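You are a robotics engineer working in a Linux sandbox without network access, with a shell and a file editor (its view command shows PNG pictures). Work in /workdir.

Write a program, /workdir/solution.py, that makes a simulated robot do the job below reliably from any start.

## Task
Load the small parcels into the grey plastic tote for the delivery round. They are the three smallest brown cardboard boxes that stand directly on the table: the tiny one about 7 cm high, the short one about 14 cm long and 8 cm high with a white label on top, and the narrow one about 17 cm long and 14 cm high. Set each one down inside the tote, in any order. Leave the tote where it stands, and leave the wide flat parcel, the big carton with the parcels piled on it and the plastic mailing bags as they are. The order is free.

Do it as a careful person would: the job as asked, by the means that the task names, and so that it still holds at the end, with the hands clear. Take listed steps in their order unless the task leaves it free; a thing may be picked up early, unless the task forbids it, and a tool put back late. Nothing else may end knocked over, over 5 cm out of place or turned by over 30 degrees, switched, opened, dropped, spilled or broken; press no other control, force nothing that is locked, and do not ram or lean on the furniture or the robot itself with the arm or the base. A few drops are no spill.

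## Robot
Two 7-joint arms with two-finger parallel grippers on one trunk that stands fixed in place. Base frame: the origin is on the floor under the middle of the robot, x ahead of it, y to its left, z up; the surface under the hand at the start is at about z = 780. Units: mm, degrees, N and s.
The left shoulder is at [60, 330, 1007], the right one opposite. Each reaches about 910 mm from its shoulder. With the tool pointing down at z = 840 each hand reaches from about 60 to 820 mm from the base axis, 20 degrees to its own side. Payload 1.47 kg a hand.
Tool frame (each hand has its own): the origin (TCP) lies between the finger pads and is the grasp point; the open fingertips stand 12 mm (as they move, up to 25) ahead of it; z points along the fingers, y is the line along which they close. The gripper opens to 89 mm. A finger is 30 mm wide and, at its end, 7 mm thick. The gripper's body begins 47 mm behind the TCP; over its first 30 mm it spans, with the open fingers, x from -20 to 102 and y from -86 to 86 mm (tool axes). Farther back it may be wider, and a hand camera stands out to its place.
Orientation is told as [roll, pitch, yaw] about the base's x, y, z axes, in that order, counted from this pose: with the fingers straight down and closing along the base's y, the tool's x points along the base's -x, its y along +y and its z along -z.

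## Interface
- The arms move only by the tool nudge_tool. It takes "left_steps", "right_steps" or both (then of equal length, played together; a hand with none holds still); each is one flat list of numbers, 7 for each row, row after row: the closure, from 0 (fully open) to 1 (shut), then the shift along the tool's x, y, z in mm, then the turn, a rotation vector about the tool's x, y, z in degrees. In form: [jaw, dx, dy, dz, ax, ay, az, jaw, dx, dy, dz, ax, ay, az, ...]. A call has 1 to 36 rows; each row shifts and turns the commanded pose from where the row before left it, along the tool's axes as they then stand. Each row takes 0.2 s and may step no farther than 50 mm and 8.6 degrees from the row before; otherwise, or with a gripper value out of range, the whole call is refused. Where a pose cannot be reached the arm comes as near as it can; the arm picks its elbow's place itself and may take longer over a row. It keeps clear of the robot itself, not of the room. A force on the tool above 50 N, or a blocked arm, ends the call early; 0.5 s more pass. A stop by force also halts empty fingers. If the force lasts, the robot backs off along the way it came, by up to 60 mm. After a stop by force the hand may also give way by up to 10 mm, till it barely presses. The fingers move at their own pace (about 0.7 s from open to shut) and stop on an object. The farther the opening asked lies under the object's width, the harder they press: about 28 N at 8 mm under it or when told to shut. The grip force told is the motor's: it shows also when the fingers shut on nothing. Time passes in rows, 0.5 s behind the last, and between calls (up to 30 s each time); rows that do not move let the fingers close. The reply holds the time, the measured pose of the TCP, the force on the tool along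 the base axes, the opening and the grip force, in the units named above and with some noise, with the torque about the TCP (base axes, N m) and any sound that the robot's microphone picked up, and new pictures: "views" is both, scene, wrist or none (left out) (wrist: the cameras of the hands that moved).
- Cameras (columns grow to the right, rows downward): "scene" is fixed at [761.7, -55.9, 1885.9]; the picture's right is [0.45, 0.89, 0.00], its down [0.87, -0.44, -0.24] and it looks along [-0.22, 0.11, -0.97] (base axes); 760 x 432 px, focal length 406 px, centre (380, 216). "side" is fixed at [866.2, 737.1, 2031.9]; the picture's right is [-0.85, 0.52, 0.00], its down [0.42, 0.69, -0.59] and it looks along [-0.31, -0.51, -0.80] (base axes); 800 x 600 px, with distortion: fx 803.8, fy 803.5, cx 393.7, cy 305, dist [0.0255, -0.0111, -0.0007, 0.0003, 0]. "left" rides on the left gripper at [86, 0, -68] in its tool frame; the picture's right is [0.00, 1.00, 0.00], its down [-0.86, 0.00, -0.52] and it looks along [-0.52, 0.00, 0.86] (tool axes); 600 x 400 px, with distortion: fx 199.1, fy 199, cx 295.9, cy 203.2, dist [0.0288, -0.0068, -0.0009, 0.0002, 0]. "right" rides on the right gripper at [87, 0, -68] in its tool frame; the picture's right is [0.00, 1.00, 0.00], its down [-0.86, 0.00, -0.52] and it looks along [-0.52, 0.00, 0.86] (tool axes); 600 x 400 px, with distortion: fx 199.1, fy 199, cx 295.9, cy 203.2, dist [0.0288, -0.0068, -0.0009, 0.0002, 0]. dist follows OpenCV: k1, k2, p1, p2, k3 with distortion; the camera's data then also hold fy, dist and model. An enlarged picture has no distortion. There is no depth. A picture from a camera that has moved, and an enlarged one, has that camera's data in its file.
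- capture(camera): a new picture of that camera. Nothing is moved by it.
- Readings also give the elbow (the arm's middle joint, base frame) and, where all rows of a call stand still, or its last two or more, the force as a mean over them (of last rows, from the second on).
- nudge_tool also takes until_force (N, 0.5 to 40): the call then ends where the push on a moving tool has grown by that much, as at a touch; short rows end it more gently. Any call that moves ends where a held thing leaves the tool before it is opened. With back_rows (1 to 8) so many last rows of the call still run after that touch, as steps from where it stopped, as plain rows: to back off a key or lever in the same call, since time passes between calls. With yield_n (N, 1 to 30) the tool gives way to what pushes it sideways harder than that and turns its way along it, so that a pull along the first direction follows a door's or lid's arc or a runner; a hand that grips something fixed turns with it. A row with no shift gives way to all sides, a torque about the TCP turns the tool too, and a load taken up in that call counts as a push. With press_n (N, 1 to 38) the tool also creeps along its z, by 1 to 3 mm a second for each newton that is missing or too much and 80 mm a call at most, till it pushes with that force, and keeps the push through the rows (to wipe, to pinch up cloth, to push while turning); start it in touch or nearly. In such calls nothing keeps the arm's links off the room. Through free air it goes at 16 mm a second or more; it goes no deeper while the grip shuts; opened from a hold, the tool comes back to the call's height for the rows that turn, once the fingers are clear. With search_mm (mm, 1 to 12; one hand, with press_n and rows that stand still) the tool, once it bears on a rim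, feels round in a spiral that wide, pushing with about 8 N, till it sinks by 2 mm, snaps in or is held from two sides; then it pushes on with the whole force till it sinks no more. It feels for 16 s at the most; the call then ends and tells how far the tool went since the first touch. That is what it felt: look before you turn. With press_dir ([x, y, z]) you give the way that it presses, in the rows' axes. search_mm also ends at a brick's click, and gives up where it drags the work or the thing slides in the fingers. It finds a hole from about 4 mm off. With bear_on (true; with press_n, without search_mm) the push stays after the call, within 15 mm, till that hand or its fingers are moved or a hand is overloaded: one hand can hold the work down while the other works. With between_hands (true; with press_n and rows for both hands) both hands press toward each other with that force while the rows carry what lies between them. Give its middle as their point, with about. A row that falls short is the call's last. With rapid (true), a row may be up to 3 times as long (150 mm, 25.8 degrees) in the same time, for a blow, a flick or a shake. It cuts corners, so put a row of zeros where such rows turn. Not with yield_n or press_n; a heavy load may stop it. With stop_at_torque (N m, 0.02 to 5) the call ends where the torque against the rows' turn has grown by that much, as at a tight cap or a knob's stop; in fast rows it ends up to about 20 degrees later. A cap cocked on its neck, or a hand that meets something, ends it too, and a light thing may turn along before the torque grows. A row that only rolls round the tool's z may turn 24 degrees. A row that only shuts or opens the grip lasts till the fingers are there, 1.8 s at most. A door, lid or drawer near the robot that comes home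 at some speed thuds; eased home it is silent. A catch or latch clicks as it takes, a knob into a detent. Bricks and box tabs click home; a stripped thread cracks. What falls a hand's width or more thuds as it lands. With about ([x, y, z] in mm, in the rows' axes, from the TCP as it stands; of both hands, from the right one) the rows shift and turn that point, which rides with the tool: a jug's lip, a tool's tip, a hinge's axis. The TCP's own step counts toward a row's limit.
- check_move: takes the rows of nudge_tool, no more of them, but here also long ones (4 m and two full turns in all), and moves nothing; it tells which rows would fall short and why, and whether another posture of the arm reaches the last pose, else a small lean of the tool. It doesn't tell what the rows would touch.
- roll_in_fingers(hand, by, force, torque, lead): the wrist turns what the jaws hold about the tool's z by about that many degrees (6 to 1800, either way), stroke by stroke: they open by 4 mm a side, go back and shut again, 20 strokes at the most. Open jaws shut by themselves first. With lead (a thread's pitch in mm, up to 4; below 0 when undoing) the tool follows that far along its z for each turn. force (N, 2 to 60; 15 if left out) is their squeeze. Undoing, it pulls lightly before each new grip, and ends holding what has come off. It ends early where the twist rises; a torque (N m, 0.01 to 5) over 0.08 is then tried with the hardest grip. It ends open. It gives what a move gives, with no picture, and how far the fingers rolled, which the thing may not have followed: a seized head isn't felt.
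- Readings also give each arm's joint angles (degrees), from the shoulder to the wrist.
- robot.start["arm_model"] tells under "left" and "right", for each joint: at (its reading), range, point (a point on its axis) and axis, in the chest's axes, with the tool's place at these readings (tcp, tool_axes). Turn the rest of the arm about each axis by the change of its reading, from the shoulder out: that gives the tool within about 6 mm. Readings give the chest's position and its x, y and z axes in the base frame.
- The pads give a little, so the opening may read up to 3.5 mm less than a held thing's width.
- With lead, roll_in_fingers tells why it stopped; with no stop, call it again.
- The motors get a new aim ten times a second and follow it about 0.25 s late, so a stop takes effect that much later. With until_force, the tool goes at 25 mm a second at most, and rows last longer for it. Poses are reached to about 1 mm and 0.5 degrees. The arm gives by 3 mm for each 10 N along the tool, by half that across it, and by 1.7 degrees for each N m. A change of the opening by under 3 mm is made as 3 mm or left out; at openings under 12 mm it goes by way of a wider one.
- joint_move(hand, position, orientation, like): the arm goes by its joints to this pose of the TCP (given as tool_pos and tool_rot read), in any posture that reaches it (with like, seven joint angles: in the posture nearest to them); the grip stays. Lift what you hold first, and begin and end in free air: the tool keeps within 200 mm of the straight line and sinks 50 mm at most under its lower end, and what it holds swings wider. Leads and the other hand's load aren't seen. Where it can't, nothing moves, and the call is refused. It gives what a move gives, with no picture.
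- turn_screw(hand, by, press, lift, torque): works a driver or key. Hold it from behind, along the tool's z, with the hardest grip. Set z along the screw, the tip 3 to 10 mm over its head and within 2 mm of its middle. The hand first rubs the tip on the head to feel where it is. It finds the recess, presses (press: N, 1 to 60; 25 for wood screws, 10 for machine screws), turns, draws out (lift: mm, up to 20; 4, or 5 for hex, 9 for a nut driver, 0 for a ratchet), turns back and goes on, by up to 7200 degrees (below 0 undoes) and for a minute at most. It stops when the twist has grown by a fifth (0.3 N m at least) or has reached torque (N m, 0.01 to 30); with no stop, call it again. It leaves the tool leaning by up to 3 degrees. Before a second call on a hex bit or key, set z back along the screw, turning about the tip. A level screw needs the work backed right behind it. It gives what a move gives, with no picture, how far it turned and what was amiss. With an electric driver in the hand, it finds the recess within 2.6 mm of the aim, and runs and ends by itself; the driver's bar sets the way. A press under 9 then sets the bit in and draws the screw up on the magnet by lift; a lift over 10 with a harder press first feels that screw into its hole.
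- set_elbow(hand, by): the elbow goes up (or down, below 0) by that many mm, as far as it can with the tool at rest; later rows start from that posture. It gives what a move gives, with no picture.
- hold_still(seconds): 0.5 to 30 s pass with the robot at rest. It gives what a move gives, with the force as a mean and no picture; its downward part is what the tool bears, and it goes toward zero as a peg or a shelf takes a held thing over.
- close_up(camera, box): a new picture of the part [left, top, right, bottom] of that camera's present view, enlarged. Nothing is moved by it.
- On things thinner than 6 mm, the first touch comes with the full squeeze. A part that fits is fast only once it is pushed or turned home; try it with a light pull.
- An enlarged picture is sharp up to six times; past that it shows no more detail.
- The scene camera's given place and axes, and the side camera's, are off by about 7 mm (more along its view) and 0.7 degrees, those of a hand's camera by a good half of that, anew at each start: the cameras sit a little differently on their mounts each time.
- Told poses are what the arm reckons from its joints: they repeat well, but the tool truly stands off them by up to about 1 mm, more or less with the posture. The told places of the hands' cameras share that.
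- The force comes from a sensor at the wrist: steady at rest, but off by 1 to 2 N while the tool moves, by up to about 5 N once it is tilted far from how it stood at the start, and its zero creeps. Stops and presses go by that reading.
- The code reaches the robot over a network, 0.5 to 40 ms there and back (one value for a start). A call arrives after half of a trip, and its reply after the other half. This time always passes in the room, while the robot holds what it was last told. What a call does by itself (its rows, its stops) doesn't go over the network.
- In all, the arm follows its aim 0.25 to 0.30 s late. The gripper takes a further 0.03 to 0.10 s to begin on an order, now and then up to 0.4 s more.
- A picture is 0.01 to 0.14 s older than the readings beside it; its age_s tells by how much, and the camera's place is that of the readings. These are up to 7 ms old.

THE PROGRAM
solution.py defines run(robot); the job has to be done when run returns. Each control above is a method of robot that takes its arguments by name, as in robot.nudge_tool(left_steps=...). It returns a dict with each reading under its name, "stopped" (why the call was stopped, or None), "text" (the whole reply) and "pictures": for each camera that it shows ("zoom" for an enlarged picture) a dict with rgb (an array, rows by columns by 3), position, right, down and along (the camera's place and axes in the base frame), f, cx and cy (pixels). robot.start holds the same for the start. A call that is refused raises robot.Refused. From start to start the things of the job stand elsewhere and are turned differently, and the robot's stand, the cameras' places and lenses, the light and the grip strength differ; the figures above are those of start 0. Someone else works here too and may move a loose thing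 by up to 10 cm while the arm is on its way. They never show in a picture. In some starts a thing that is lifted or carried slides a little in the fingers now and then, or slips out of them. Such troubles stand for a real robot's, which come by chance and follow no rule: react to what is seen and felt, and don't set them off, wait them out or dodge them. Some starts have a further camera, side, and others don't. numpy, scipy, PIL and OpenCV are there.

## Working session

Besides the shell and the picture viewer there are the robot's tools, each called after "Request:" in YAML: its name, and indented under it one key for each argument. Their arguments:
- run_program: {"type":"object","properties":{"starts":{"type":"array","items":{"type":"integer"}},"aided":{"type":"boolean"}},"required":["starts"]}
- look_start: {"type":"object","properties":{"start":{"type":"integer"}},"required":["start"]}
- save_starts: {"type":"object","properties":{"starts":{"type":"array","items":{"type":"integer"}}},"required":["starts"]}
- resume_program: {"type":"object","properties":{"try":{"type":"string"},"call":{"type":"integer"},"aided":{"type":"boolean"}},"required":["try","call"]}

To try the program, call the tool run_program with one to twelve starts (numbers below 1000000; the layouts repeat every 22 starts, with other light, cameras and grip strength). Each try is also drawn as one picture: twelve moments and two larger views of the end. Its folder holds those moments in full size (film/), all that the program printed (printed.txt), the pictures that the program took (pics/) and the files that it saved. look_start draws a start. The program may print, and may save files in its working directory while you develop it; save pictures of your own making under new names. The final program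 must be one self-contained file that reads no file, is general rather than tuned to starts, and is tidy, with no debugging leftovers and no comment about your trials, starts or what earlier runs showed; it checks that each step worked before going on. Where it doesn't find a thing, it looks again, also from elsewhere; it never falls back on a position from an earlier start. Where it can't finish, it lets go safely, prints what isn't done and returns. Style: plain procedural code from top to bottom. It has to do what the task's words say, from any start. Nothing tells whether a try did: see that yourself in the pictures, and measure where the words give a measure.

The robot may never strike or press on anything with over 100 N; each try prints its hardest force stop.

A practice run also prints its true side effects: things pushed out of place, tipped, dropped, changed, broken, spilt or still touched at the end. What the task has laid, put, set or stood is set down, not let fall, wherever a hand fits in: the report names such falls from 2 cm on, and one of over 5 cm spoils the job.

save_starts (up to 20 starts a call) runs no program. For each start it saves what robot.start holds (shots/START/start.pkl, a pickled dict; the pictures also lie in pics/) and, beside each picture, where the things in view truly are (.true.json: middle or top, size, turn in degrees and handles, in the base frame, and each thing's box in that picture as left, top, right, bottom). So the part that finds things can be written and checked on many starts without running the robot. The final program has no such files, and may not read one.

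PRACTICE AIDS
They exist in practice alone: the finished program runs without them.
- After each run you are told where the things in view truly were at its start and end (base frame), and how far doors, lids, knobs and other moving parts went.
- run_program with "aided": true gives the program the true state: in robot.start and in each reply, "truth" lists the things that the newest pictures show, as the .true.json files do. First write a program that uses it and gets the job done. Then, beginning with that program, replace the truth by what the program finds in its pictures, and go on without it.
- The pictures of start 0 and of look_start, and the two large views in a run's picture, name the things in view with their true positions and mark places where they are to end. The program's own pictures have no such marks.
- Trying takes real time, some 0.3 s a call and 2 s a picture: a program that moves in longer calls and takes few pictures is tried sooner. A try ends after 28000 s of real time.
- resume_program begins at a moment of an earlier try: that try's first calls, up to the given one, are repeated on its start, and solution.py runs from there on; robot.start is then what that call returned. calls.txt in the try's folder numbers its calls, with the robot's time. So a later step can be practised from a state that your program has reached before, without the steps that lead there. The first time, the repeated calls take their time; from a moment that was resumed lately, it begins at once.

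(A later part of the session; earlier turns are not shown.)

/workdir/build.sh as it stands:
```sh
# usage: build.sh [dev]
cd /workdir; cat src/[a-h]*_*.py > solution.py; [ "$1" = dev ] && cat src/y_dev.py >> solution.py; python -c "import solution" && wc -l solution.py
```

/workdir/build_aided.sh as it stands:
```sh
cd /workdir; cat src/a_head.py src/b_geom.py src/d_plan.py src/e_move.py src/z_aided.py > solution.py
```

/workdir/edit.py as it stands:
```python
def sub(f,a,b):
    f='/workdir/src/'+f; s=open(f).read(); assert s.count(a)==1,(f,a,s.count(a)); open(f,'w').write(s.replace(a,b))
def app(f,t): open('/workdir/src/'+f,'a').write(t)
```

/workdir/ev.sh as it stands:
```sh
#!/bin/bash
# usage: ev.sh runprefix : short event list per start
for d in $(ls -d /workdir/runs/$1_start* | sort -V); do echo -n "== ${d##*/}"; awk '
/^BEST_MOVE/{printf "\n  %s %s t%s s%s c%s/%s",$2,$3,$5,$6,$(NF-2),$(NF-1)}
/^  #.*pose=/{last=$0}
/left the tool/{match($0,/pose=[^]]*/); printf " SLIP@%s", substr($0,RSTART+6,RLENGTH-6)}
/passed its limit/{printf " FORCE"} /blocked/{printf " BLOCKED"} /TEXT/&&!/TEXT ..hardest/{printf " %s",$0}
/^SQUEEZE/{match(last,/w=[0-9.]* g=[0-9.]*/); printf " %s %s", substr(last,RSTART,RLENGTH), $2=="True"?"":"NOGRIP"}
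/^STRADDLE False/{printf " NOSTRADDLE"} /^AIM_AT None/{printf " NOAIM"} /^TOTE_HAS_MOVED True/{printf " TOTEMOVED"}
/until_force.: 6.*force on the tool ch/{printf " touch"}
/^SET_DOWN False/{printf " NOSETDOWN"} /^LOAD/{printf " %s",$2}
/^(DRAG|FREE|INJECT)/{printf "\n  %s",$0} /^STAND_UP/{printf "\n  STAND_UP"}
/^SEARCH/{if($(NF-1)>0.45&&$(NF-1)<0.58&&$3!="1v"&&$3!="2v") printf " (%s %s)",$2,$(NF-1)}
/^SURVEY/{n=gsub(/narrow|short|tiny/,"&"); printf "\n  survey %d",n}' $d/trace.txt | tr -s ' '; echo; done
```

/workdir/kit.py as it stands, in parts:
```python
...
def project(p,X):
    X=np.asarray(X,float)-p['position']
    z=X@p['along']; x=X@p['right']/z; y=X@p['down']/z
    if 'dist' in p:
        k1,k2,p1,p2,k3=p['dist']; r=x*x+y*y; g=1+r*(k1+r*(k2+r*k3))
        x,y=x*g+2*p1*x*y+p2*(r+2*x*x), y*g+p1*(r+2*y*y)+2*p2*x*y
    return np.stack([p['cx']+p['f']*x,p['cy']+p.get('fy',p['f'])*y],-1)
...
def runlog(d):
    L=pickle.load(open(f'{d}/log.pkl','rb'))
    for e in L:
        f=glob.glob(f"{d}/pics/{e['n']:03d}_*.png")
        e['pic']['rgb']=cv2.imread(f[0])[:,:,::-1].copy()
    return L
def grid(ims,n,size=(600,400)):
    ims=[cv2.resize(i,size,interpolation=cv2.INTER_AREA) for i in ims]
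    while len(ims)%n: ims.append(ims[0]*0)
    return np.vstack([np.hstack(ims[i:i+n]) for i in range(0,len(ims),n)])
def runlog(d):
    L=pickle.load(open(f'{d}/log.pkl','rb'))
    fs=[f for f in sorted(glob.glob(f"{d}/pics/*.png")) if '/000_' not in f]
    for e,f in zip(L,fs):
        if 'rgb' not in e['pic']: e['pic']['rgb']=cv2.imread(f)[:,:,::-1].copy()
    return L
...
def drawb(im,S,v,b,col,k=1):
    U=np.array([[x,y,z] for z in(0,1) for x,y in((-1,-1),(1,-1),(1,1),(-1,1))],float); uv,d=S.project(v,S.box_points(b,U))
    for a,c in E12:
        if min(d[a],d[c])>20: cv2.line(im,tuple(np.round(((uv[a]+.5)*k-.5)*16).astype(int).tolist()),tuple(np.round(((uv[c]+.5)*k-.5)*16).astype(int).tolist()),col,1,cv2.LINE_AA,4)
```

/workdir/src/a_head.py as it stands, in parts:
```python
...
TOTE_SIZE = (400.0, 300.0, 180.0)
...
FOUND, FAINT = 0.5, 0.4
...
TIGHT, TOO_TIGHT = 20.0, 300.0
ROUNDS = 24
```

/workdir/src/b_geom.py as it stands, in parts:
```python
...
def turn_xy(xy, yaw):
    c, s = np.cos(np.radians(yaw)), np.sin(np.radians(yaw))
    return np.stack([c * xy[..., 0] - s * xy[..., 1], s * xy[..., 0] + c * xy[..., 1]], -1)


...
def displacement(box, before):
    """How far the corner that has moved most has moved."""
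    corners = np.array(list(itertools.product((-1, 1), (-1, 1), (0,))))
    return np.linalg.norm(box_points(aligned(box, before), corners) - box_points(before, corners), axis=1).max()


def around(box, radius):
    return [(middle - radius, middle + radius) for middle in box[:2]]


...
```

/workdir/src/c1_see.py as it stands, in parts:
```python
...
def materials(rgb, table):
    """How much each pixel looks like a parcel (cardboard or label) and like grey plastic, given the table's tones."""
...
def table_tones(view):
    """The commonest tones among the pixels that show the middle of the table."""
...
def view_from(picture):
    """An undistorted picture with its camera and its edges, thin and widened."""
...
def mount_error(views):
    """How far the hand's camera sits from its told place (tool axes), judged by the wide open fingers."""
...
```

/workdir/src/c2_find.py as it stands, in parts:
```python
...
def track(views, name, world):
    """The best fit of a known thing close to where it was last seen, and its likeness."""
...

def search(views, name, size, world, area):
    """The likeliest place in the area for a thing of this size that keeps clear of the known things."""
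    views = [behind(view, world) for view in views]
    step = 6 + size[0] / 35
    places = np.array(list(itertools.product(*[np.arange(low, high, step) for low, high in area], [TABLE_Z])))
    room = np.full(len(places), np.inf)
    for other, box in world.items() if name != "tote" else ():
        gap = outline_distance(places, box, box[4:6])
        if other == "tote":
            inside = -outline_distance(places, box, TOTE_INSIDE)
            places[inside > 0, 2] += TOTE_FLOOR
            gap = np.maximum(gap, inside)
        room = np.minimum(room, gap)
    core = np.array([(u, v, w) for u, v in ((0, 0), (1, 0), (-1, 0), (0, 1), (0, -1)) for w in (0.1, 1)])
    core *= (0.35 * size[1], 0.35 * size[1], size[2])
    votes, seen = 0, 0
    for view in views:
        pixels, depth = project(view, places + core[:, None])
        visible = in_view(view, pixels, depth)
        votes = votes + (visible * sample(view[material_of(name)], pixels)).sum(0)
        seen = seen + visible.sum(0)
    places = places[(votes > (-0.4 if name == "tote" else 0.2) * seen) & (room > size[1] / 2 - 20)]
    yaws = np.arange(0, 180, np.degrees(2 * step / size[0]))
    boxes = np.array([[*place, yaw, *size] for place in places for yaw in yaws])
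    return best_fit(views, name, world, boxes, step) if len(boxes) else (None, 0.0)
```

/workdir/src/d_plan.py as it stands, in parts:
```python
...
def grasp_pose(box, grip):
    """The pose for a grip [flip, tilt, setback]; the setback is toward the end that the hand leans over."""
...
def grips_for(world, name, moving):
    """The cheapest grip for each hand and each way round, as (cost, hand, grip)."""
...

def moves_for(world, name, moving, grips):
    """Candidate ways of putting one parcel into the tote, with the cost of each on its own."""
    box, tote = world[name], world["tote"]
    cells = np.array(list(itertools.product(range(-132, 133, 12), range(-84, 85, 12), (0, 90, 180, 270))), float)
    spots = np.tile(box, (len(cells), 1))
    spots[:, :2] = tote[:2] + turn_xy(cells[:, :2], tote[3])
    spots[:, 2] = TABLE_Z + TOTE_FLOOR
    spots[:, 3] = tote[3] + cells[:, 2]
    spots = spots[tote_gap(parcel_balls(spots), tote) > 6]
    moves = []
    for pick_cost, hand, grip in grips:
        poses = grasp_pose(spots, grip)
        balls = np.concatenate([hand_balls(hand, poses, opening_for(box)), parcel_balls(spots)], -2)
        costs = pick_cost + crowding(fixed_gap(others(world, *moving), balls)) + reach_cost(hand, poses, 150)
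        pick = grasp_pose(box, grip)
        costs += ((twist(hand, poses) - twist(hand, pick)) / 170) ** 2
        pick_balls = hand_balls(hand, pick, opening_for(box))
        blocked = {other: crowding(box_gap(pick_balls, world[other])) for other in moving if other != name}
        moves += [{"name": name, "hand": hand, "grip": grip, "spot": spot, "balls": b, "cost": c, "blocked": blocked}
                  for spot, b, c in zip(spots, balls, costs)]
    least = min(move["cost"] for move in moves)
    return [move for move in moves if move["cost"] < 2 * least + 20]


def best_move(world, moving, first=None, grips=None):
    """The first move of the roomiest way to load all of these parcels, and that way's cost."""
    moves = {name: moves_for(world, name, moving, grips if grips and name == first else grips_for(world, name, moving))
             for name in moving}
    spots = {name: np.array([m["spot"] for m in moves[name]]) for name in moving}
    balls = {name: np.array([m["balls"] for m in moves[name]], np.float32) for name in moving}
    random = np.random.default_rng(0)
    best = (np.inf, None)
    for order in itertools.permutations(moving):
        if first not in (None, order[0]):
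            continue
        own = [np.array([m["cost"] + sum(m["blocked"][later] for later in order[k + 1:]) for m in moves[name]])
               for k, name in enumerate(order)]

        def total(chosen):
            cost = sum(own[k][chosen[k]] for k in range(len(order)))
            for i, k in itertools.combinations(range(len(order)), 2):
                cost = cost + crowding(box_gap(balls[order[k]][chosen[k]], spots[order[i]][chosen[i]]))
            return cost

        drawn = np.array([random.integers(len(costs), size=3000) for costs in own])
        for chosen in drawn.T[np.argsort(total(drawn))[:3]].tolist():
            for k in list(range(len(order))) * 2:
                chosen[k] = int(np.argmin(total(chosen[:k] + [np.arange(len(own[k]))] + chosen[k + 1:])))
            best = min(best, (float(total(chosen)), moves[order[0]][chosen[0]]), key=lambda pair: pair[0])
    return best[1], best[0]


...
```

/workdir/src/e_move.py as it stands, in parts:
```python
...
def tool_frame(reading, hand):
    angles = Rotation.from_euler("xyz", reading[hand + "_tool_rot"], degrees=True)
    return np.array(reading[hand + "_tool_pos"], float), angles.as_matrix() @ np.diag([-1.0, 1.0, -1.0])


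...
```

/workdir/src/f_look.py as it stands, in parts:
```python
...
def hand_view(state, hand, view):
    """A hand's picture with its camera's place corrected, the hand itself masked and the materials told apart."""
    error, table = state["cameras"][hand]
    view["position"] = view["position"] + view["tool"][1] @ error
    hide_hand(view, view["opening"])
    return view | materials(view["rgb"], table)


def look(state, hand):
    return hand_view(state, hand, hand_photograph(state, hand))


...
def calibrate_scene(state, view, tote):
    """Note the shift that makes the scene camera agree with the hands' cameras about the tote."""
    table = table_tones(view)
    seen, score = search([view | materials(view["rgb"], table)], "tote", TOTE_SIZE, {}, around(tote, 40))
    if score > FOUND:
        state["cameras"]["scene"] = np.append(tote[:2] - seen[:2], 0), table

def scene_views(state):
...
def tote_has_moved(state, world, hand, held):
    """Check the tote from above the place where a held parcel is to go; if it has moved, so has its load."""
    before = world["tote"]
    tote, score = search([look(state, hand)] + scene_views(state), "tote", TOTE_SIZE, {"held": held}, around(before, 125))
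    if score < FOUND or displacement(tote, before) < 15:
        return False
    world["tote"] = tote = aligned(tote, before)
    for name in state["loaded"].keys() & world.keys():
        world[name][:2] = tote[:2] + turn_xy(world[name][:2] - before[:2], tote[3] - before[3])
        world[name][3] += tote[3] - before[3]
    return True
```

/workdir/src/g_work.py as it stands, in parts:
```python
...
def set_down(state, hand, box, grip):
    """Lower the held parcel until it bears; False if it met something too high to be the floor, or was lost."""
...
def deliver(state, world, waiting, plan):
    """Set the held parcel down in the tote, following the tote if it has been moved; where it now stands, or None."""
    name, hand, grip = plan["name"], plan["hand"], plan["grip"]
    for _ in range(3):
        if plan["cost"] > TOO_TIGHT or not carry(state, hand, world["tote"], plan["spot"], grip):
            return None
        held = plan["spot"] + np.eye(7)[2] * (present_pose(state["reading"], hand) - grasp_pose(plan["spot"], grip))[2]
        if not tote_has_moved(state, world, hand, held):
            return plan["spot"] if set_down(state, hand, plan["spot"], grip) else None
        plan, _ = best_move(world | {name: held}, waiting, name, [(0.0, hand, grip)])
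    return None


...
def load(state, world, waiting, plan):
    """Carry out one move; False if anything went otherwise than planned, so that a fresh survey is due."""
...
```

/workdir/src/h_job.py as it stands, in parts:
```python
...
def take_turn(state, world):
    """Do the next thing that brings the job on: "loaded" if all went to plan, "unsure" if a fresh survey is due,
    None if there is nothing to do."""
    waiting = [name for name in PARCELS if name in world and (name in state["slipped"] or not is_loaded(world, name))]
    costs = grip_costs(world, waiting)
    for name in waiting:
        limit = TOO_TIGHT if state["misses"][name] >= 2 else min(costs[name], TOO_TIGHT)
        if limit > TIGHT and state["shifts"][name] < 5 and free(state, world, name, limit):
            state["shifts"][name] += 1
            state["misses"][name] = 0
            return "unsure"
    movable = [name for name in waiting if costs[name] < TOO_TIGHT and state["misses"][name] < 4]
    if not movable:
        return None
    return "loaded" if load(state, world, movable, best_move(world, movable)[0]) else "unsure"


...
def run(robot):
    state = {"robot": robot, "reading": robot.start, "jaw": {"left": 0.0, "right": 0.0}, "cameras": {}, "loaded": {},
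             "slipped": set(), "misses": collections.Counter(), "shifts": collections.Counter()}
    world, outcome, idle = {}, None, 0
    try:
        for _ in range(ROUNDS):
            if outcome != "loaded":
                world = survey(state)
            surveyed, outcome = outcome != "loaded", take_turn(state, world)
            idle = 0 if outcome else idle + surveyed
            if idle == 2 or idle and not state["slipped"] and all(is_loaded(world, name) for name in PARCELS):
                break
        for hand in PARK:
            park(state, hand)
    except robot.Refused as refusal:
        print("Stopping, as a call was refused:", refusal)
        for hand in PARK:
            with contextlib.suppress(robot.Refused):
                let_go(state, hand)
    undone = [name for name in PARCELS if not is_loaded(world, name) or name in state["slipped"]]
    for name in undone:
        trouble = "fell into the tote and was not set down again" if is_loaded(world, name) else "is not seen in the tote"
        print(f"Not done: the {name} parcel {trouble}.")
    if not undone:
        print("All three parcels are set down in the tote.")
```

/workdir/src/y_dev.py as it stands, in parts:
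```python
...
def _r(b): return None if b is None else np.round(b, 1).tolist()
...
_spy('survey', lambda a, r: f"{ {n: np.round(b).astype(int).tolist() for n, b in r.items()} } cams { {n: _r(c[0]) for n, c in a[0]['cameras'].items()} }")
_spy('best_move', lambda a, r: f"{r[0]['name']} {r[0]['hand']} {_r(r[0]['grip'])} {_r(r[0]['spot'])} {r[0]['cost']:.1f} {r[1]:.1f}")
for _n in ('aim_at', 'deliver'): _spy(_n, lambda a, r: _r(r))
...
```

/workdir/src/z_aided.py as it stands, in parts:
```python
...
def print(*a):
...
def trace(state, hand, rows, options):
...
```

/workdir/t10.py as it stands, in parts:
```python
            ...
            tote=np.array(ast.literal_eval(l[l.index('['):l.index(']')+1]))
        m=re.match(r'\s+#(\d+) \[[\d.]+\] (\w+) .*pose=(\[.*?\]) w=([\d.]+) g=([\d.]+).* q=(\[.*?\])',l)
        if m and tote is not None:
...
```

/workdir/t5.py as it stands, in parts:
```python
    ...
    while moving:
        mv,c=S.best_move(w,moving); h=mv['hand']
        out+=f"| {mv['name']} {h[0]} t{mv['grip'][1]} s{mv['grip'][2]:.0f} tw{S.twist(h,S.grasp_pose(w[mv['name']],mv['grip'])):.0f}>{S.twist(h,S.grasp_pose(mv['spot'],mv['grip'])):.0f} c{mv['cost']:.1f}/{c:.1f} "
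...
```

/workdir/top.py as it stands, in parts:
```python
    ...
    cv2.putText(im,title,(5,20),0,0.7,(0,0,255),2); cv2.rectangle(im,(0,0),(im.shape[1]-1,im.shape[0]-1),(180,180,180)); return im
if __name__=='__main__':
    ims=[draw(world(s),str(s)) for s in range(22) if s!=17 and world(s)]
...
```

```bash
cd /workdir; ./ev.sh 016 | cut -c1-220 | awk '/start90/{c=1} c&&/start91/{c=0} {if(!c||n++<22)print}'; python t10.py 16 | head -24
```

```text
== 016_start85
 survey 3
 tiny right t30.0, s27.0] c6.4/10.6 w=68.0 g=16.5 True
 short right t0.0, s0.0] c1.5/4.0 w=81.6 g=17.2 True
 narrow right t0.0, s0.0] c2.3/2.3 w=79.9 g=16.3 True (tiny 0.55)
 survey 3
== 016_start86
 survey 3
 short right t0.0, s12.8] c0.7/14.0 w=81.7 g=13.7 True
 tiny right t35.0, s27.0] c11.1/13.3 w=68.0 g=15.8 True
 narrow left t0.0, s0.0] c2.0/2.0 w=79.9 g=16.0 SLIP@655.9, 174.6, 1044.7, -51.3, 0.4 False (narrow 0.51)
 survey 3
 narrow left t0.0, s0.0] c2.0/2.0 w=79.9 g=16.2 True
 survey 3
== 016_start87
 survey 3
 short right t0.0, s-12.8] c0.8/9.3 w=82.1 g=11.7 True
 tiny right t0.0, s0.0] c1.2/7.7 w=68.0 g=16.9 True
 narrow left t0.0, s0.0] c4.4/4.4 w=79.9 g=17.0 True
 survey 3
== 016_start88
 survey 3
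 tiny right t35.0, s27.0] c6.9/11.6 w=67.9 g=18.7 True
 short right t0.0, s0.0] c1.2/4.6 w=81.2 g=16.3 True
 narrow left t0.0, s0.0] c2.3/2.3 w=80.5 g=16.9 True (tiny 0.56)
 survey 3
== 016_start89
 survey 3
 tiny right t0.0, s0.0] c1.0/8.6 w=68.0 g=16.5 True
 short left t15.0, s0.0] c1.1/5.6 w=81.5 g=13.3 True
 narrow left t0.0, s0.0] c4.3/4.3 w=79.9 g=17.2 True (tiny 0.57)
 survey 3
== 016_start90
 survey 3
 tiny right t30.0, s27.0] c7.9/11.2 w=68.0 g=17.8 True
 short right t0.0, s0.0] c1.3/3.2 w=82.0 g=10.4 TOTEMOVED
 short right t0.0, s0.0] c1.6/4.1 touch NOSETDOWN False
 survey 3
 short right t0.0, s0.0] c1.3/3.2 w=81.6 g=10.3 TOTEMOVED
 short right t0.0, s0.0] c1.6/4.1 touch NOSETDOWN False
 survey 3 touch
 DRAG right [467.7, -69.0, 890.0, 60.0, 0.0] -> [645.4, -40.5] 0.5s
 FREE short [467.7, -69.0, 780.0, 166.6, 142.0, 83.0, 85.0] True 1.6s
 survey 3
 short right t0.0, s0.0] c1.4/3.3 w=82.0 g=10.3 TOTEMOVED
 short right t0.0, s0.0] c1.6/4.1 touch NOSETDOWN False
 survey 3
 short right t0.0, s0.0] c1.4/3.3 w=82.0 g=10.2 TOTEMOVED
 short right t0.0, s0.0] c1.6/4.1 touch NOSETDOWN False
 survey 3 touch
 DRAG right [632.7, -50.9, 893.0, 0.0, 15.0] -> [687.5, -15.9] 0.5s
 FREE short [624.7, -50.9, 780.0, -12.4, 142.0, 83.0, 85.0] True 2.2s
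 survey 3
 short right t0.0, s0.0] c1.3/3.7 w=82.0 g=9.7 TOTEMOVED
== 016_start91
 survey 3
 tiny right t35.0, s27.0] c8.1/11.7 w=68.0 g=16.4 True
 short right t0.0, s0.0] c1.4/4.0 w=81.6 g=16.3 True
 narrow right t5.0, s0.0] c2.1/2.1 w=80.0 g=17.2 True
 survey 3
== 016_start92
 survey 3
 tiny right t15.0, s0.0] c2.9/11.1 w=67.9 g=19.8 True
 short right t25.0, s0.0] c3.3/5.9 w=81.5 g=11.2 True
 narrow left t0.0, s0.0] c2.6/2.6 w=80.1 g=20.6 True
 survey 3
== 016_start93
 survey 3
 tiny right t40.0, s27.0] c9.3/13.1 w=67.9 g=16.8 True
 short right t0.0, s0.0] c0.2/3.7 w=81.5 g=11.9 True
 narrow right t10.0, s0.0] c2.5/2.5 w=80.0 g=16.7 True (narrow 0.55)
 survey 3
== 016_start94
 survey 3
 short right t15.0, s0.0] c2.4/7.1 w=81.5 g=16.8 True
 tiny right t0.0, s-9.0] c2.0/4.2 w=68.0 g=18.4 True
 narrow left t0.0, s0.0] c2.0/2.0 w=80.0 g=16.7 True
 survey 3
== 016_start95 (carton 0.57) (tiny 0.57)
 survey 3
 short left t5.0, s0.0] c1.8/13.3 w=81.6 g=16.4 True
 tiny right t35.0, s27.0] c8.7/10.5 w=68.0 g=17.5 SLIP@811.3, -168.5, 964.4, 69.2, 35.0 False
 survey 3
 tiny right t35.0, s9.0] c4.7/7.3 w=68.0 g=16.3 SLIP@808.2, -170.9, 990.3, 72.3, 36.1 False
 survey 3
 tiny right t40.0, s9.0] c5.7/8.3 w=68.0 g=15.4 SLIP@813.2, -174.3, 951.4, 74.6, 40.2 False
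 survey 3
 tiny right t40.0, s18.0] c6.5/9.3 w=68.0 g=16.1 SLIP@813.2, -171.3, 982.0, 74.1, 40.7 False
 survey 3
 tiny right t30.0, s9.0] c4.2/6.7 w=68.0 g=16.1 True
 narrow right t0.0, s0.0] c2.3/2.3 w=80.0 g=16.3 True (narrow 0.57)
 survey 3
== 016_start96
 survey 3
 tiny right t0.0, s0.0] c2.9/12.0 w=67.8 g=18.6 True
 short right t25.0, s0.0] c5.6/7.4 w=81.6 g=12.0 True
 narrow left t0.0, s0.0] c1.8/1.8 w=80.0 g=16.9 SLIP@630.8, 70.6, 1017.7, -91.2, 0.1 False
 survey 3
 narrow left t0.0, s0.0] c1.3/1.3 w=80.0 g=16.2 True
 survey 3
29 016_start95 102 right 1 0.1 [813.1, -174.1, 831.3, 74.4, 39.9] [2, 68, 1, 43, 42, 63, -90]
29 016_start95 103 right 1 15.4 [813.2, -174.2, 831.6, 74.4, 40.0] [2, 68, 1, 43, 42, 63, -90]
31 016_start95 131 right -16 0.1 [812.7, -172.1, 831.2, 73.9, 40.0] [9, 68, -17, 44, 60, 67, -94]
31 016_start95 132 right -16 16.1 [812.7, -172.2, 831.7, 73.9, 40.2] [9, 68, -17, 44, 60, 67, -94]
33 016_start90 23 right -16 0.1 [811.3, -222.0, 825.9, 69.0, 30.4] [8, 66, -18, 45, 50, 66, -87]
33 016_start90 24 right -16 17.8 [811.3, -222.0, 826.1, 69.0, 30.4] [8, 66, -18, 45, 50, 66, -87]
35 016_start86 43 right -15 0.0 [811.9, -121.5, 827.6, 68.8, 35.0] [15, 66, -16, 47, 53, 59, -84]
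35 016_start86 44 right -15 15.8 [811.9, -121.6, 827.7, 68.8, 35.0] [15, 66, -16, 47, 53, 59, -83]
36 016_start93 22 right -5 0.1 [812.4, -120.1, 829.2, 69.0, 40.1] [10, 64, -6, 50, 51, 56, -87]
36 016_start93 23 right -5 16.8 [812.4, -120.2, 829.4, 69.1, 40.1] [10, 64, -6, 50, 51, 56, -87]
37 016_start91 22 right 8 0.0 [811.2, -122.1, 826.4, 69.1, 34.9] [4, 65, 9, 48, 28, 53, -77]
37 016_start91 23 right 8 16.4 [811.3, -122.2, 826.6, 69.1, 34.9] [4, 65, 9, 48, 28, 53, -76]
37 016_start96 52 right 1 12.6 [415.6, -302.2, 852.6, -1.9, 25.3] [4, -21, -3, 170, -21, 6, 23]
37 016_start96 53 right 1 0.1 [415.8, -302.2, 852.7, -1.9, 24.8] [4, -21, -3, 170, -21, 7, 23]

246 016_start90 417 right 57 0.1 [329.5, -599.9, 1200.6, -44.9, 0.1] [46, -38, -53, 89, -33, 112, 31]
104 016_start91 57 right 36 0.0 [580.4, 130.5, 1060.9, 13.8, 9.7] [29, 51, 43, 34, -37, 92, 38]
194 016_start94 57 right 34 0.1 [330.7, -600.6, 1200.6, -45.1, 0.0] [26, -25, -50, 91, -20, 105, 19]
197 016_start93 77 right 33 0.0 [329.9, -599.8, 1201.2, -45.2, 0.4] [24, -25, -48, 91, -19, 105, 19]
419 016_start88 82 left -29 0.0 [329.1, 500.3, 1198.5, 30.1, 0.0] [14, -30, -29, 102, -14, 105, 15]
66 016_start92 37 right 25 0.2 [744.2, 18.7, 1057.9, 0.1, 27.0] [22, 54, 29, 33, -39, 74, 39]
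210 016_start95 205 right -24 0.1 [420.4, -249.6, 1200.6, -0.1, 24.9] [-14, -39, 18, 119, 11, 74, 2]
369 016_start89 81 left -22 0.0 [328.5, 499.5, 1200.2, 30.2, -0.2] [2, -28, -22, 101, -10, 104, 10]
434 016_start87 81 left -21 0.0 [329.8, 499.8, 1199.3, 29.9, 0.1] [2, -28, -22, 102, -10, 104, 10]
```

```bash
cd /workdir && sed -n '16,100p' runs/016_start90/trace.txt | grep -av "pic " | cut -c1-230 | sed -n '14,70p'; grep -a "SEARCH tote 2v" runs/016_start90/trace.txt | head -8
```

```text
  #20 [67.4] right n=13 {'until_force': 6} pose=[810.8, -220.4, 878.0, 69.6, 29.9] w=78.8 g=0.1 F=[-1.3, -1.8, -1.1] T=[0.28, -0.2, -0.04] q=[8, 63, -20, 42, 49, 71, -84] stop=
TRACK tiny [821.1, -196.0, 780.0, 69.1, 100.0, 68.0, 66.0] 0.90 0.2s
AIM_AT [821.2, -195.8, 780.0, 69.1, 100.0, 68.0, 66.0] 0.6s
  #22 [69.0] right n=4 {'until_force': 6} pose=[811.8, -221.2, 877.8, 69.1, 29.9] w=78.8 g=0.1 F=[-1.0, -2.0, -1.2] T=[0.32, -0.16, -0.01] q=[8, 63, -20, 42, 49, 71, -83] stop=
  #23 [73.0] right n=17 {'until_force': 6} pose=[811.3, -222.0, 825.9, 69.0, 30.4] w=78.8 g=0.1 F=[-1.1, -1.8, -1.3] T=[0.31, -0.19, -0.03] q=[8, 66, -18, 45, 50, 66, -87] stop=
STRADDLE True 0.0s
  #24 [74.5] right n=3 {} pose=[811.3, -222.0, 826.1, 69.0, 30.4] w=68.0 g=17.8 F=[-1.0, -2.0, -1.3] T=[0.33, -0.18, -0.02] q=[8, 66, -18, 45, 50, 66, -87] stop=
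SQUEEZE True 0.0s
  #25 [77.4] right n=12 {} pose=[811.3, -220.7, 1093.9, 68.5, 35.7] w=68.0 g=17.6 F=[-1.7, -2.5, -1.8] T=[0.31, -0.25, 0.0] q=[5, 50, -17, 35, 45, 76, -79] stop=
  #26 [81.2] right n=16 {} pose=[504.6, -371.4, 1095.4, 2.2, 29.7] w=68.0 g=18.7 F=[-1.1, -1.2, -0.7] T=[0.16, -0.13, 0.07] q=[13, -29, -16, 134, -7, 45, -2] stop=
SEARCH tote 2v [410.8, -340.8, 780.0, 1.6, 400.0, 300.0, 180.0] 0.72 0.6s
TOTE_HAS_MOVED False 0.8s
  #29 [82.9] right n=0 {'hand': 'right', 'by': 400} pose=[504.7, -371.3, 1095.3, 2.2, 29.7] w=68.0 g=18.1 F=[-1.0, -1.3, -0.8] T=[0.17, -0.12, 0.08] q=[13, -29, -16, 134, -7, 45, -2] stop=
  #30 [92.9] right n=15 {'until_force': 6} pose=[506.2, -370.9, 874.6, 1.7, 30.2] w=68.0 g=17.9 F=[-1.2, -1.6, -0.7] T=[0.2, -0.15, 0.1] q=[26, -8, -33, 156, 4, 1, -13] stop=
  #31 [97.5] right n=26 {'until_force': 5} pose=[508.2, -370.5, 830.7, 2.5, 30.4] w=68.0 g=17.9 F=[-1.7, -1.6, 0.5] T=[0.26, -0.19, 0.12] q=[106, -7, -109, 156, 18, -9, -26] stop=row 20 (right hand): the force on the tool changed 
SET_DOWN True 0.0s
DELIVER [532.6, -370.8, 784.0, 2.0, 100.0, 68.0, 66.0] 0.9s
  #32 [98.8] right n=3 {} pose=[507.0, -371.2, 831.0, 2.2, 30.2] w=79.2 g=0.1 F=[-1.2, -1.5, 0.4] T=[0.18, -0.15, 0.09] q=[104, -6, -108, 156, 18, -8, -26] stop=
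  #33 [100.8] right n=7 {} pose=[507.3, -371.6, 881.3, 2.2, 30.1] w=79.2 g=0.1 F=[-1.1, -1.2, 0.1] T=[0.16, -0.18, 0.07] q=[24, -9, -30, 156, 3, 3, -12] stop=
  #34 [103.1] right n=9 {} pose=[486.1, -371.4, 1119.7, 2.2, 30.1] w=79.2 g=0.1 F=[-1.1, -1.9, 0.3] T=[0.24, -0.16, 0.12] q=[13, -34, -16, 133, -8, 50, -1] stop=
TRACK tiny [535.6, -368.7, 784.0, 2.0, 100.0, 68.0, 66.0] 0.95 0.2s
LOAD True 1.8s
BEST_MOVE short right [0.0, 0.0, 0.0] [329.2, -390.0, 784.0, 92.0, 142.0, 83.0, 85.0] 1.3 3.2 0.6s
  #36 [105.5] right n=3 {} pose=[486.1, -371.4, 1119.5, 2.2, 30.1] w=88.8 g=0.1 F=[-1.3, -1.7, 0.0] T=[0.22, -0.2, 0.11] q=[13, -34, -16, 133, -8, 50, -1] stop=
  #37 [111.4] right n=27 {} pose=[465.4, -68.9, 1059.8, 166.9, -0.1] w=88.8 g=0.0 F=[-0.2, -0.2, -0.1] T=[0.02, -0.03, 0.0] q=[54, 1, -21, 101, 0, 78, -134] stop=
  #38 [112.3] right n=0 {'hand': 'right', 'by': 400} pose=[465.5, -68.9, 1059.9, 166.9, -0.1] w=88.8 g=0.1 F=[-0.6, -0.1, 0.3] T=[0.01, -0.08, 0.0] q=[54, 1, -21, 101, 0, 78, -134] stop=
  #39 [116.0] right n=10 {'until_force': 6} pose=[465.1, -68.2, 995.0, 166.9, -0.1] w=88.8 g=0.1 F=[-0.3, 0.1, 0.1] T=[-0.03, -0.04, -0.01] q=[53, 2, -20, 111, 0, 68, -134] stop=
SEARCH short 1v [465.4, -72.4, 780.0, 166.9, 142.0, 83.0, 85.0] 0.95 0.4s
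  #41 [121.5] right n=13 {'until_force': 6} pose=[464.7, -71.5, 896.8, 167.2, -0.1] w=88.8 g=0.1 F=[-0.3, -0.1, 0.1] T=[0.0, -0.05, -0.02] q=[58, 7, -26, 121, 4, 52, -138] stop=
TRACK short [465.6, -71.7, 780.0, 166.7, 142.0, 83.0, 85.0] 0.78 0.3s
AIM_AT [465.6, -71.7, 780.0, 166.7, 142.0, 83.0, 85.0] 0.9s
  #43 [123.2] right n=4 {'until_force': 6} pose=[465.8, -72.1, 897.0, 166.7, 0.4] w=88.8 g=0.1 F=[-0.2, -0.2, -0.2] T=[0.01, -0.02, 0.0] q=[58, 8, -26, 121, 5, 53, -138] stop=
  #44 [127.5] right n=19 {'until_force': 6} pose=[465.5, -72.1, 834.7, 166.7, 0.0] w=88.8 g=0.0 F=[-0.1, 0.1, -0.1] T=[-0.03, -0.01, 0.0] q=[56, 14, -24, 125, 8, 43, -140] stop=
STRADDLE True 0.0s
  #45 [128.8] right n=3 {} pose=[465.4, -71.9, 835.2, 166.7, 0.0] w=82.3 g=5.2 F=[0.2, 0.7, 1.0] T=[-0.02, -0.09, 0.0] q=[56, 14, -24, 125, 8, 43, -140] stop=
  #46 [130.2] right n=3 {} pose=[465.4, -72.0, 835.4, 166.7, 0.0] w=82.0 g=10.4 F=[-0.6, -0.4, 0.7] T=[0.11, -0.03, 0.02] q=[56, 14, -24, 125, 8, 43, -140] stop=
SQUEEZE True 0.0s
  #47 [133.1] right n=12 {} pose=[465.3, -72.1, 1102.0, 166.7, 0.0] w=81.6 g=9.9 F=[0.1, -0.1, -1.4] T=[0.0, 0.01, -0.01] q=[54, 1, -22, 94, 0, 85, -134] stop=
  #48 [137.6] right n=20 {} pose=[329.8, -389.6, 1103.9, 92.1, -0.0] w=81.6 g=9.0 F=[0.0, 0.0, -1.4] T=[-0.02, 0.0, 0.0] q=[33, -46, -27, 127, -19, 96, -80] stop=
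SEARCH tote 2v [459.3, -388.8, 780.0, 92.2, 400.0, 300.0, 180.0] 0.62 0.7s
TOTE_HAS_MOVED True 0.9s
BEST_MOVE short right [0.0, 0.0, 0.0] [468.1, -304.4, 784.0, 2.2, 142.0, 83.0, 85.0] 1.6 4.1 0.3s
  #51 [140.2] right n=4 {} pose=[329.7, -389.3, 1103.3, 92.1, 0.1] w=81.6 g=10.3 F=[-0.1, 0.0, -1.2] T=[-0.02, -0.02, 0.01] q=[33, -46, -27, 127, -19, 96, -80] stop=
  #52 [143.7] right n=15 {} pose=[467.9, -304.5, 1103.2, 2.4, 0.2] w=81.6 g=10.4 F=[-0.3, 0.4, -1.4] T=[-0.07, -0.03, 0.0] q=[21, -14, -15, 109, -4, 85, 4] stop=
SEARCH tote 2v [459.0, -389.1, 780.0, 91.7, 400.0, 300.0, 180.0] 0.57 0.5s
TOTE_HAS_MOVED False 0.6s
  #55 [145.2] right n=0 {'hand': 'right', 'by': 400} pose=[467.8, -304.5, 1103.2, 2.4, 0.2] w=81.6 g=9.7 F=[-0.1, -0.1, -1.3] T=[0.0, -0.01, 0.01] q=[21, -14, -15, 109, -4, 85, 4] stop=
  #56 [154.2] right n=15 {'until_force': 6} pose=[468.4, -305.6, 904.0, 1.8, 0.2] w=82.0 g=9.9 F=[-0.3, 0.1, -1.3] T=[-0.03, -0.04, 0.01] q=[19, -7, -16, 136, -3, 51, 4] stop=row 12 (right hand): the force on the tool changed by a
  #57 [155.8] right n=30 {'until_force': 10} pose=[469.1, -304.8, 902.3, 1.7, 0.0] w=82.0 g=10.2 F=[-0.4, -0.1, -1.3] T=[0.01, -0.05, -0.01] q=[19, -7, -15, 136, -3, 51, 4] stop=row 5 (right hand): the force on the tool changed by
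SET_DOWN False 0.0s
DELIVER None 1.9s
  #58 [158.3] right n=10 {} pose=[467.8, -306.0, 1098.6, 1.7, 0.1] w=82.0 g=10.3 F=[-0.1, 0.0, -1.2] T=[-0.01, -0.01, -0.01] q=[18, -14, -13, 109, -3, 84, 4] stop=
  #59 [163.8] right n=25 {} pose=[465.6, -71.4, 1099.0, 166.9, 0.4] w=82.0 g=9.4 F=[-0.2, -0.1, -1.4] T=[-0.01, -0.03, 0.0] q=[24, 1, 8, 94, 0, 85, -134] stop=
  #60 [164.7] right n=0 {'hand': 'right', 'by': 400} pose=[465.5, -71.4, 1099.0, 166.9, 0.4] w=82.0 g=10.7 F=[-0.3, -0.1, -1.3] T=[0.0, -0.05, -0.01] q=[24, 1, 8, 94, 0, 85, -134] stop=
  #61 [174.6] right n=15 {'until_force': 6} pose=[466.0, -71.0, 879.5, 166.9, -0.1] w=82.0 g=10.0 F=[-0.2, 0.3, -1.5] T=[-0.04, -0.03, -0.01] q=[24, 8, 9, 122, -2, 49, -133] stop=
  #62 [179.6] right n=26 {'until_force': 5} pose=[466.6, -71.0, 831.4, 166.6, -0.3] w=81.6 g=10.1 F=[0.0, 0.1, -0.4] T=[-0.07, -0.01, 0.0] q=[28, 13, 5, 124, -2, 42, -132] stop=row 23 (right hand): the force on the tool changed by
SET_DOWN True 0.0s
SEARCH tote 2v [410.8, -340.8, 780.0, 1.6, 400.0, 300.0, 180.0] 0.72 0.6s
SEARCH tote 2v [459.3, -388.8, 780.0, 92.2, 400.0, 300.0, 180.0] 0.62 0.7s
SEARCH tote 2v [459.0, -389.1, 780.0, 91.7, 400.0, 300.0, 180.0] 0.57 0.5s
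SEARCH tote 2v [459.2, -388.7, 780.0, 92.1, 400.0, 300.0, 180.0] 0.60 0.6s
SEARCH tote 2v [458.7, -389.5, 780.0, 92.1, 400.0, 300.0, 180.0] 0.57 0.8s
SEARCH tote 2v [459.0, -388.6, 780.0, 92.1, 400.0, 300.0, 180.0] 0.59 0.6s
SEARCH tote 2v [459.1, -389.3, 780.0, 91.8, 400.0, 300.0, 180.0] 0.57 0.8s
SEARCH tote 2v [459.4, -388.7, 780.0, 92.2, 400.0, 300.0, 180.0] 0.59 0.5s
```

```bash
cd /workdir && cat > rp.py <<'E'
from kit import *
import kit,mk,re,ast
def replay(d,S):
    """views of a dev run, keyed by call number"""
    L=pickle.load(open(f'{d}/log.pkl','rb'))
    fs=[f for f in sorted(glob.glob(f"{d}/pics/*.png")) if '/000_' not in f]
    for e,f in zip(L,fs): e['file']=f
    st={'cameras':{}}
    def raw(e):
        p=dict(e['pic']); p['rgb']=cv2.imread(e['file'])[:,:,::-1].copy(); v=S.view_from(p)
        if e['cam']!='scene': v=dict(v,tool=S.tool_frame(e['reading'],e['cam']),opening=e['reading'][e['cam']+'_width'])
        return v
    for h,k in (('left',2),('right',3)):
        V=[raw(e) for e in [e for e in L if e['cam']==h][:k]]; st['cameras'][h]=S.mount_error(V),S.table_tones(V[0])
    T=open(d+'/trace.txt').read()
    tote=np.array(ast.literal_eval(re.search(r'SEARCH tote 5v (\[.*?\])',T)[1]))
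    S.calibrate_scene(st,raw([e for e in L if e['cam']=='scene'][0]),tote)
    def view(n):
        e=[e for e in L if e['n']==n][0]; v=raw(e)
        if e['cam']!='scene': return S.hand_view(st,e['cam'],v)
        sh,tb=st['cameras']['scene']; return dict(v,position=v['position']+sh)|S.materials(v['rgb'],tb)
    return view,T,tote
E
python - <<'E'
import sys; sys.path.insert(0,'/workdir')
from rp import *
S=mk.load('a','b','c','d','e','f')
view,T,tote=replay('runs/016_start90',S)
ims=[]
for n in (49,53):
    V=[view(n),view(n+1)]
    bad=np.array([459.3,-388.8,780,92.2,400,300,180.])
    for v in V:
        im=v['rgb'].astype(np.uint8)[:,:,::-1].copy(); drawb(im,S,v,tote,(0,255,0)); drawb(im,S,v,bad,(0,0,255)); ims.append(im)
        print(n,[round(S.track([v],'tote',{'tote':b})[1],2) for b in (tote,bad)])
    print(n,'both',[round(S.track(V,'tote',{'tote':b})[1],2) for b in (tote,bad)])
cv2.imwrite('v.png',grid(ims,2,(700,440)))
E
```

```text
49 [np.float64(0.37), np.float64(0.26)]
49 [np.float64(0.57), np.float64(0.66)]
49 both [np.float64(0.45), np.float64(0.46)]
53 [np.float64(0.28), np.float64(0.14)]
53 [np.float64(0.59), np.float64(0.62)]
53 both [np.float64(0.42), np.float64(0.37)]
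```

View /workdir/v.png

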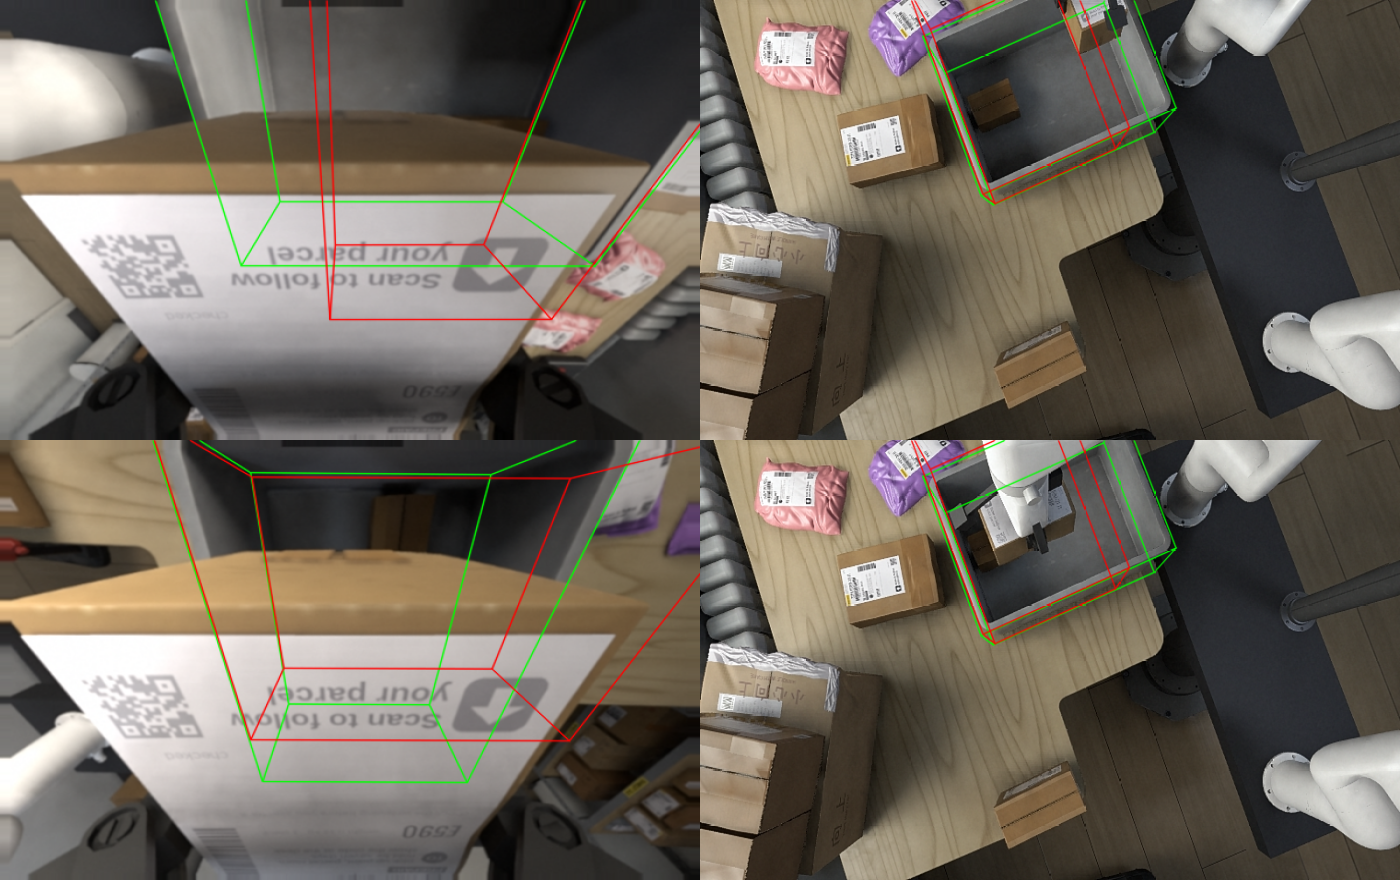

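```bash
cd /workdir && python - <<'E'
from edit import *
sub('c2_find.py','''def search(views, name, size, world, area):
    """The likeliest place in the area for a thing of this size that keeps clear of the known things."""''','''def search(views, name, size, world, area, turns=(0, 180)):
    """The likeliest place in the area for a thing of this size that keeps clear of the known things."""''')
sub('c2_find.py','yaws = np.arange(0, 180, np.degrees','yaws = np.arange(*turns, np.degrees')
E
nproc; cat > c10.py <<'E'
from rp import *
import multiprocessing as mp,sys
cv2.setNumThreads(1)
S=mk.load('a','b','c','d','e','f')
def one(d):
    out=[]
    try: view,T,tote=replay(d,S)
    except Exception as e: return [(d,'ERR',repr(e))]
    L=T.split('\n'); rng=np.random.default_rng(int(d.split('start')[1])); k=0
    for i,l in enumerate(L):
        if l.startswith('SEARCH tote 5v'): tote=np.array(ast.literal_eval(l[l.index('['):l.index(']')+1]))
        if l.startswith('BEST_MOVE'):
            grip,spot=[np.array(ast.literal_eval(x)) for x in re.findall(r'\[.*?\]',l)]
        m=re.search(r'pose=(\[.*?\])',l)
        if m: pose=np.array(ast.literal_eval(m[1]))
        if l.startswith('SEARCH tote 2v') and k<5:
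            k+=1
            n=int(L[i-2].split()[0][1:]); V=[view(n),view(n+1)]
            held=spot+np.eye(7)[2]*(pose-S.grasp_pose(spot,grip))[2]
            res=[]
            for j in range(3):
                before=tote.copy()
                if j: before[:2]+=S.turn_xy(np.array([rng.uniform(20,100),0]),rng.uniform(0,360)); before[3]+=rng.uniform(-15,15)*(j-1)
                b,sc=S.search(V,'tote',S.TOTE_SIZE,{'held':held},S.around(before,125),(before[3]-30,before[3]+35))
                t,ts=S.track(V,'tote',{'held':held,'tote':before})
                res.append((S.displacement(before,tote),S.displacement(b,tote),sc,ts,S.displacement(t,tote)))
            out.append((d,n,res))
    return out
if __name__=='__main__':
    ds=sorted(glob.glob('runs/01[3-6]_start*'))
    with mp.Pool(int(sys.argv[1])) as p: R=sum(p.map(one,ds),[])
    pickle.dump(R,open('c10.pkl','wb'))
E
time OMP_NUM_THREADS=1 python c10.py $(nproc); python - <<'E'
import pickle,numpy as np
R=pickle.load(open('/workdir/c10.pkl','rb')); print([r for r in R if r[1]=='ERR']); R=[r for r in R if r[1]!='ERR']
np.set_printoptions(precision=2,suppress=True)
A=np.array([r[2][0] for r in R]); print(len(A),'still: score',np.percentile(A[:,2],[0,5,50]),'err',np.percentile(A[:,1],[50,95,100]))
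for r in R:
    if r[2][0][1]>12: print('still',r[0],r[1],np.array(r[2][0]))
B=np.array([x for r in R for x in r[2][1:]]); print('moved: margin',np.percentile(B[:,2]-B[:,3],[0,1,5,10,50]))
for r in R:
    for x in r[2][1:]:
        if x[1]>15 or (x[2]-x[3]<0.1 and x[4]>15) or x[2]<0.5: print('moved',r[0],r[1],np.array(x))
E
```

```text
2
[]
140 still: score [0.51 0.56 0.74] err [ 2.74  9.35 26.49]
still runs/014_start59 132 [ 0.   24.69  0.79  0.79 24.83]
still runs/014_start59 136 [ 0.   24.68  0.79  0.79 24.48]
still runs/014_start59 156 [ 0.   19.82  0.72  0.72 19.62]
still runs/014_start64 93 [ 0.   12.95  0.53  0.53 12.72]
still runs/014_start69 108 [ 0.   26.49  0.75  0.75 26.41]
still runs/014_start69 112 [ 0.   26.2   0.74  0.74 24.25]
still runs/016_start87 26 [ 0.   15.57  0.54  0.54  9.32]
moved: margin [-0.   -0.   -0.   -0.    0.38]
moved runs/014_start59 132 [20.47 24.67  0.79  0.49 29.09]
moved runs/014_start59 132 [121.61  24.59   0.79   0.13  78.67]
moved runs/014_start59 136 [28.75 25.58  0.79  0.79 24.56]
moved runs/014_start59 136 [72.49 25.47  0.79  0.73 20.22]
moved runs/014_start59 156 [47.72 21.38  0.72  0.34 35.67]
moved runs/014_start59 156 [66.88 21.35  0.72  0.64 25.52]
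moved runs/014_start64 93 [97.68  7.04  0.5   0.2  75.86]
moved runs/014_start69 108 [66.43 26.3   0.75  0.36 47.4 ]
moved runs/014_start69 108 [117.84  26.46   0.75   0.37  82.3 ]
moved runs/014_start69 112 [63.57 24.31  0.74  0.36 71.05]
moved runs/014_start69 112 [95.78 24.23  0.74  0.33 84.41]
moved runs/016_start87 47 [107.66   3.23   0.61   0.53  15.81]
real	2m59.435s
user	5m19.307s
sys	0m8.187s
```

```bash
cd /workdir && python - <<'E'
from edit import *
sub('f_look.py','''    tote, score = search([look(state, hand)] + scene_views(state), "tote", TOTE_SIZE, {"held": held}, around(before, 125))
    if score < FOUND or displacement(tote, before) < 15:''','''    views = [look(state, hand)] + scene_views(state)
    tote, score = search(views, "tote", TOTE_SIZE, {"held": held}, around(before, 125), before[3] + np.array([-30, 35]))
    if score < FOUND or displacement(tote, before) < 20:''')
sub('d_plan.py','''def best_move(world, moving, first=None, grips=None):
    """The first move of the roomiest way to load all of these parcels, and that way's cost."""
    moves = {name: moves_for(world, name, moving, grips if grips and name == first else grips_for(world, name, moving))
             for name in moving}''','''def best_move(world, moving, snags, first=None, grips=None):
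    """The first move of the roomiest way to load all of these parcels, shunning the spots where one got snagged."""
    moves = {name: moves_for(world, name, moving, grips if name == first else grips_for(world, name, moving), snags)
             for name in moving}''')
sub('d_plan.py','def moves_for(world, name, moving, grips):','def moves_for(world, name, moving, grips, snags):')
sub('d_plan.py','''        pick_balls = hand_balls''','''        costs += sum(15.0 * (np.linalg.norm(spots[:, :2] - snag[:2], axis=1) < 50) for snag in snags)
        pick_balls = hand_balls''')
sub('d_plan.py','''    return best[1], best[0]
''','''    return best[1]
''')
sub('g_work.py','''            return plan["spot"] if set_down(state, hand, plan["spot"], grip) else None
        plan, _ = best_move(world | {name: held}, waiting, name, [(0.0, hand, grip)])''','''            if set_down(state, hand, plan["spot"], grip):
                return plan["spot"]
            state["snags"].append(plan["spot"])
            return None
        plan = best_move(world | {name: held}, waiting, state["snags"], name, [(0.0, hand, grip)])''')
sub('h_job.py','best_move(world, movable)[0])','best_move(world, movable, state["snags"]))')
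sub('h_job.py','"slipped": set(), "misses"','"slipped": set(), "snags": [], "misses"')
sub('a_head.py','ROUNDS = 24','ROUNDS = 40')
sub('y_dev.py','''f"{r[0]['name']} {r[0]['hand']} {_r(r[0]['grip'])} {_r(r[0]['spot'])} {r[0]['cost']:.1f} {r[1]:.1f}")''','''f"{r['name']} {r['hand']} {_r(r['grip'])} {_r(r['spot'])} {r['cost']:.1f} 0")''')
E
sed -i 's/mv,c=S.best_move(w,moving)/mv,c=S.best_move(w,moving,[]),0/' t5.py; python t5.py | head -3; ./build.sh dev; sed -n '/^def tote_has_moved/,/^def feel_to/p' solution.py
```

```text
 0 | tiny r t35 s27 tw57>60 c7.8/0.0 | short r t0 s0 tw-5>1 c1.2/0.0 | narrow l t0 s0 tw17>62 c2.5/0.0 
 2 | tiny r t30 s27 tw61>87 c8.4/0.0 | short r t0 s0 tw-45>-85 c0.1/0.0 | narrow r t15 s0 tw-37>8 c2.9/0.0 
 3 | tiny r t35 s27 tw54>54 c7.9/0.0 | short r t0 s0 tw-68>-9 c1.4/0.0 | narrow r t5 s0 tw-27>-25 c2.3/0.0 
1184 solution.py
def tote_has_moved(state, world, hand, held):
    """Check the tote from above the place where a held parcel is to go; if it has moved, so has its load."""
    before = world["tote"]
    views = [look(state, hand)] + scene_views(state)
    tote, score = search(views, "tote", TOTE_SIZE, {"held": held}, around(before, 125), before[3] + np.array([-30, 35]))
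    if score < FOUND or displacement(tote, before) < 20:
        return False
    world["tote"] = tote = aligned(tote, before)
    for name in state["loaded"].keys() & world.keys():
        world[name][:2] = tote[:2] + turn_xy(world[name][:2] - before[:2], tote[3] - before[3])
        world[name][3] += tote[3] - before[3]
    return True


# ---------------------------------------------------------------- handling

def holding(state, hand):
    return state["reading"][hand + "_gripper_force"] > GRIP_FORCE / 3


def feel_to(state, hand, pose, step=10.0):
```

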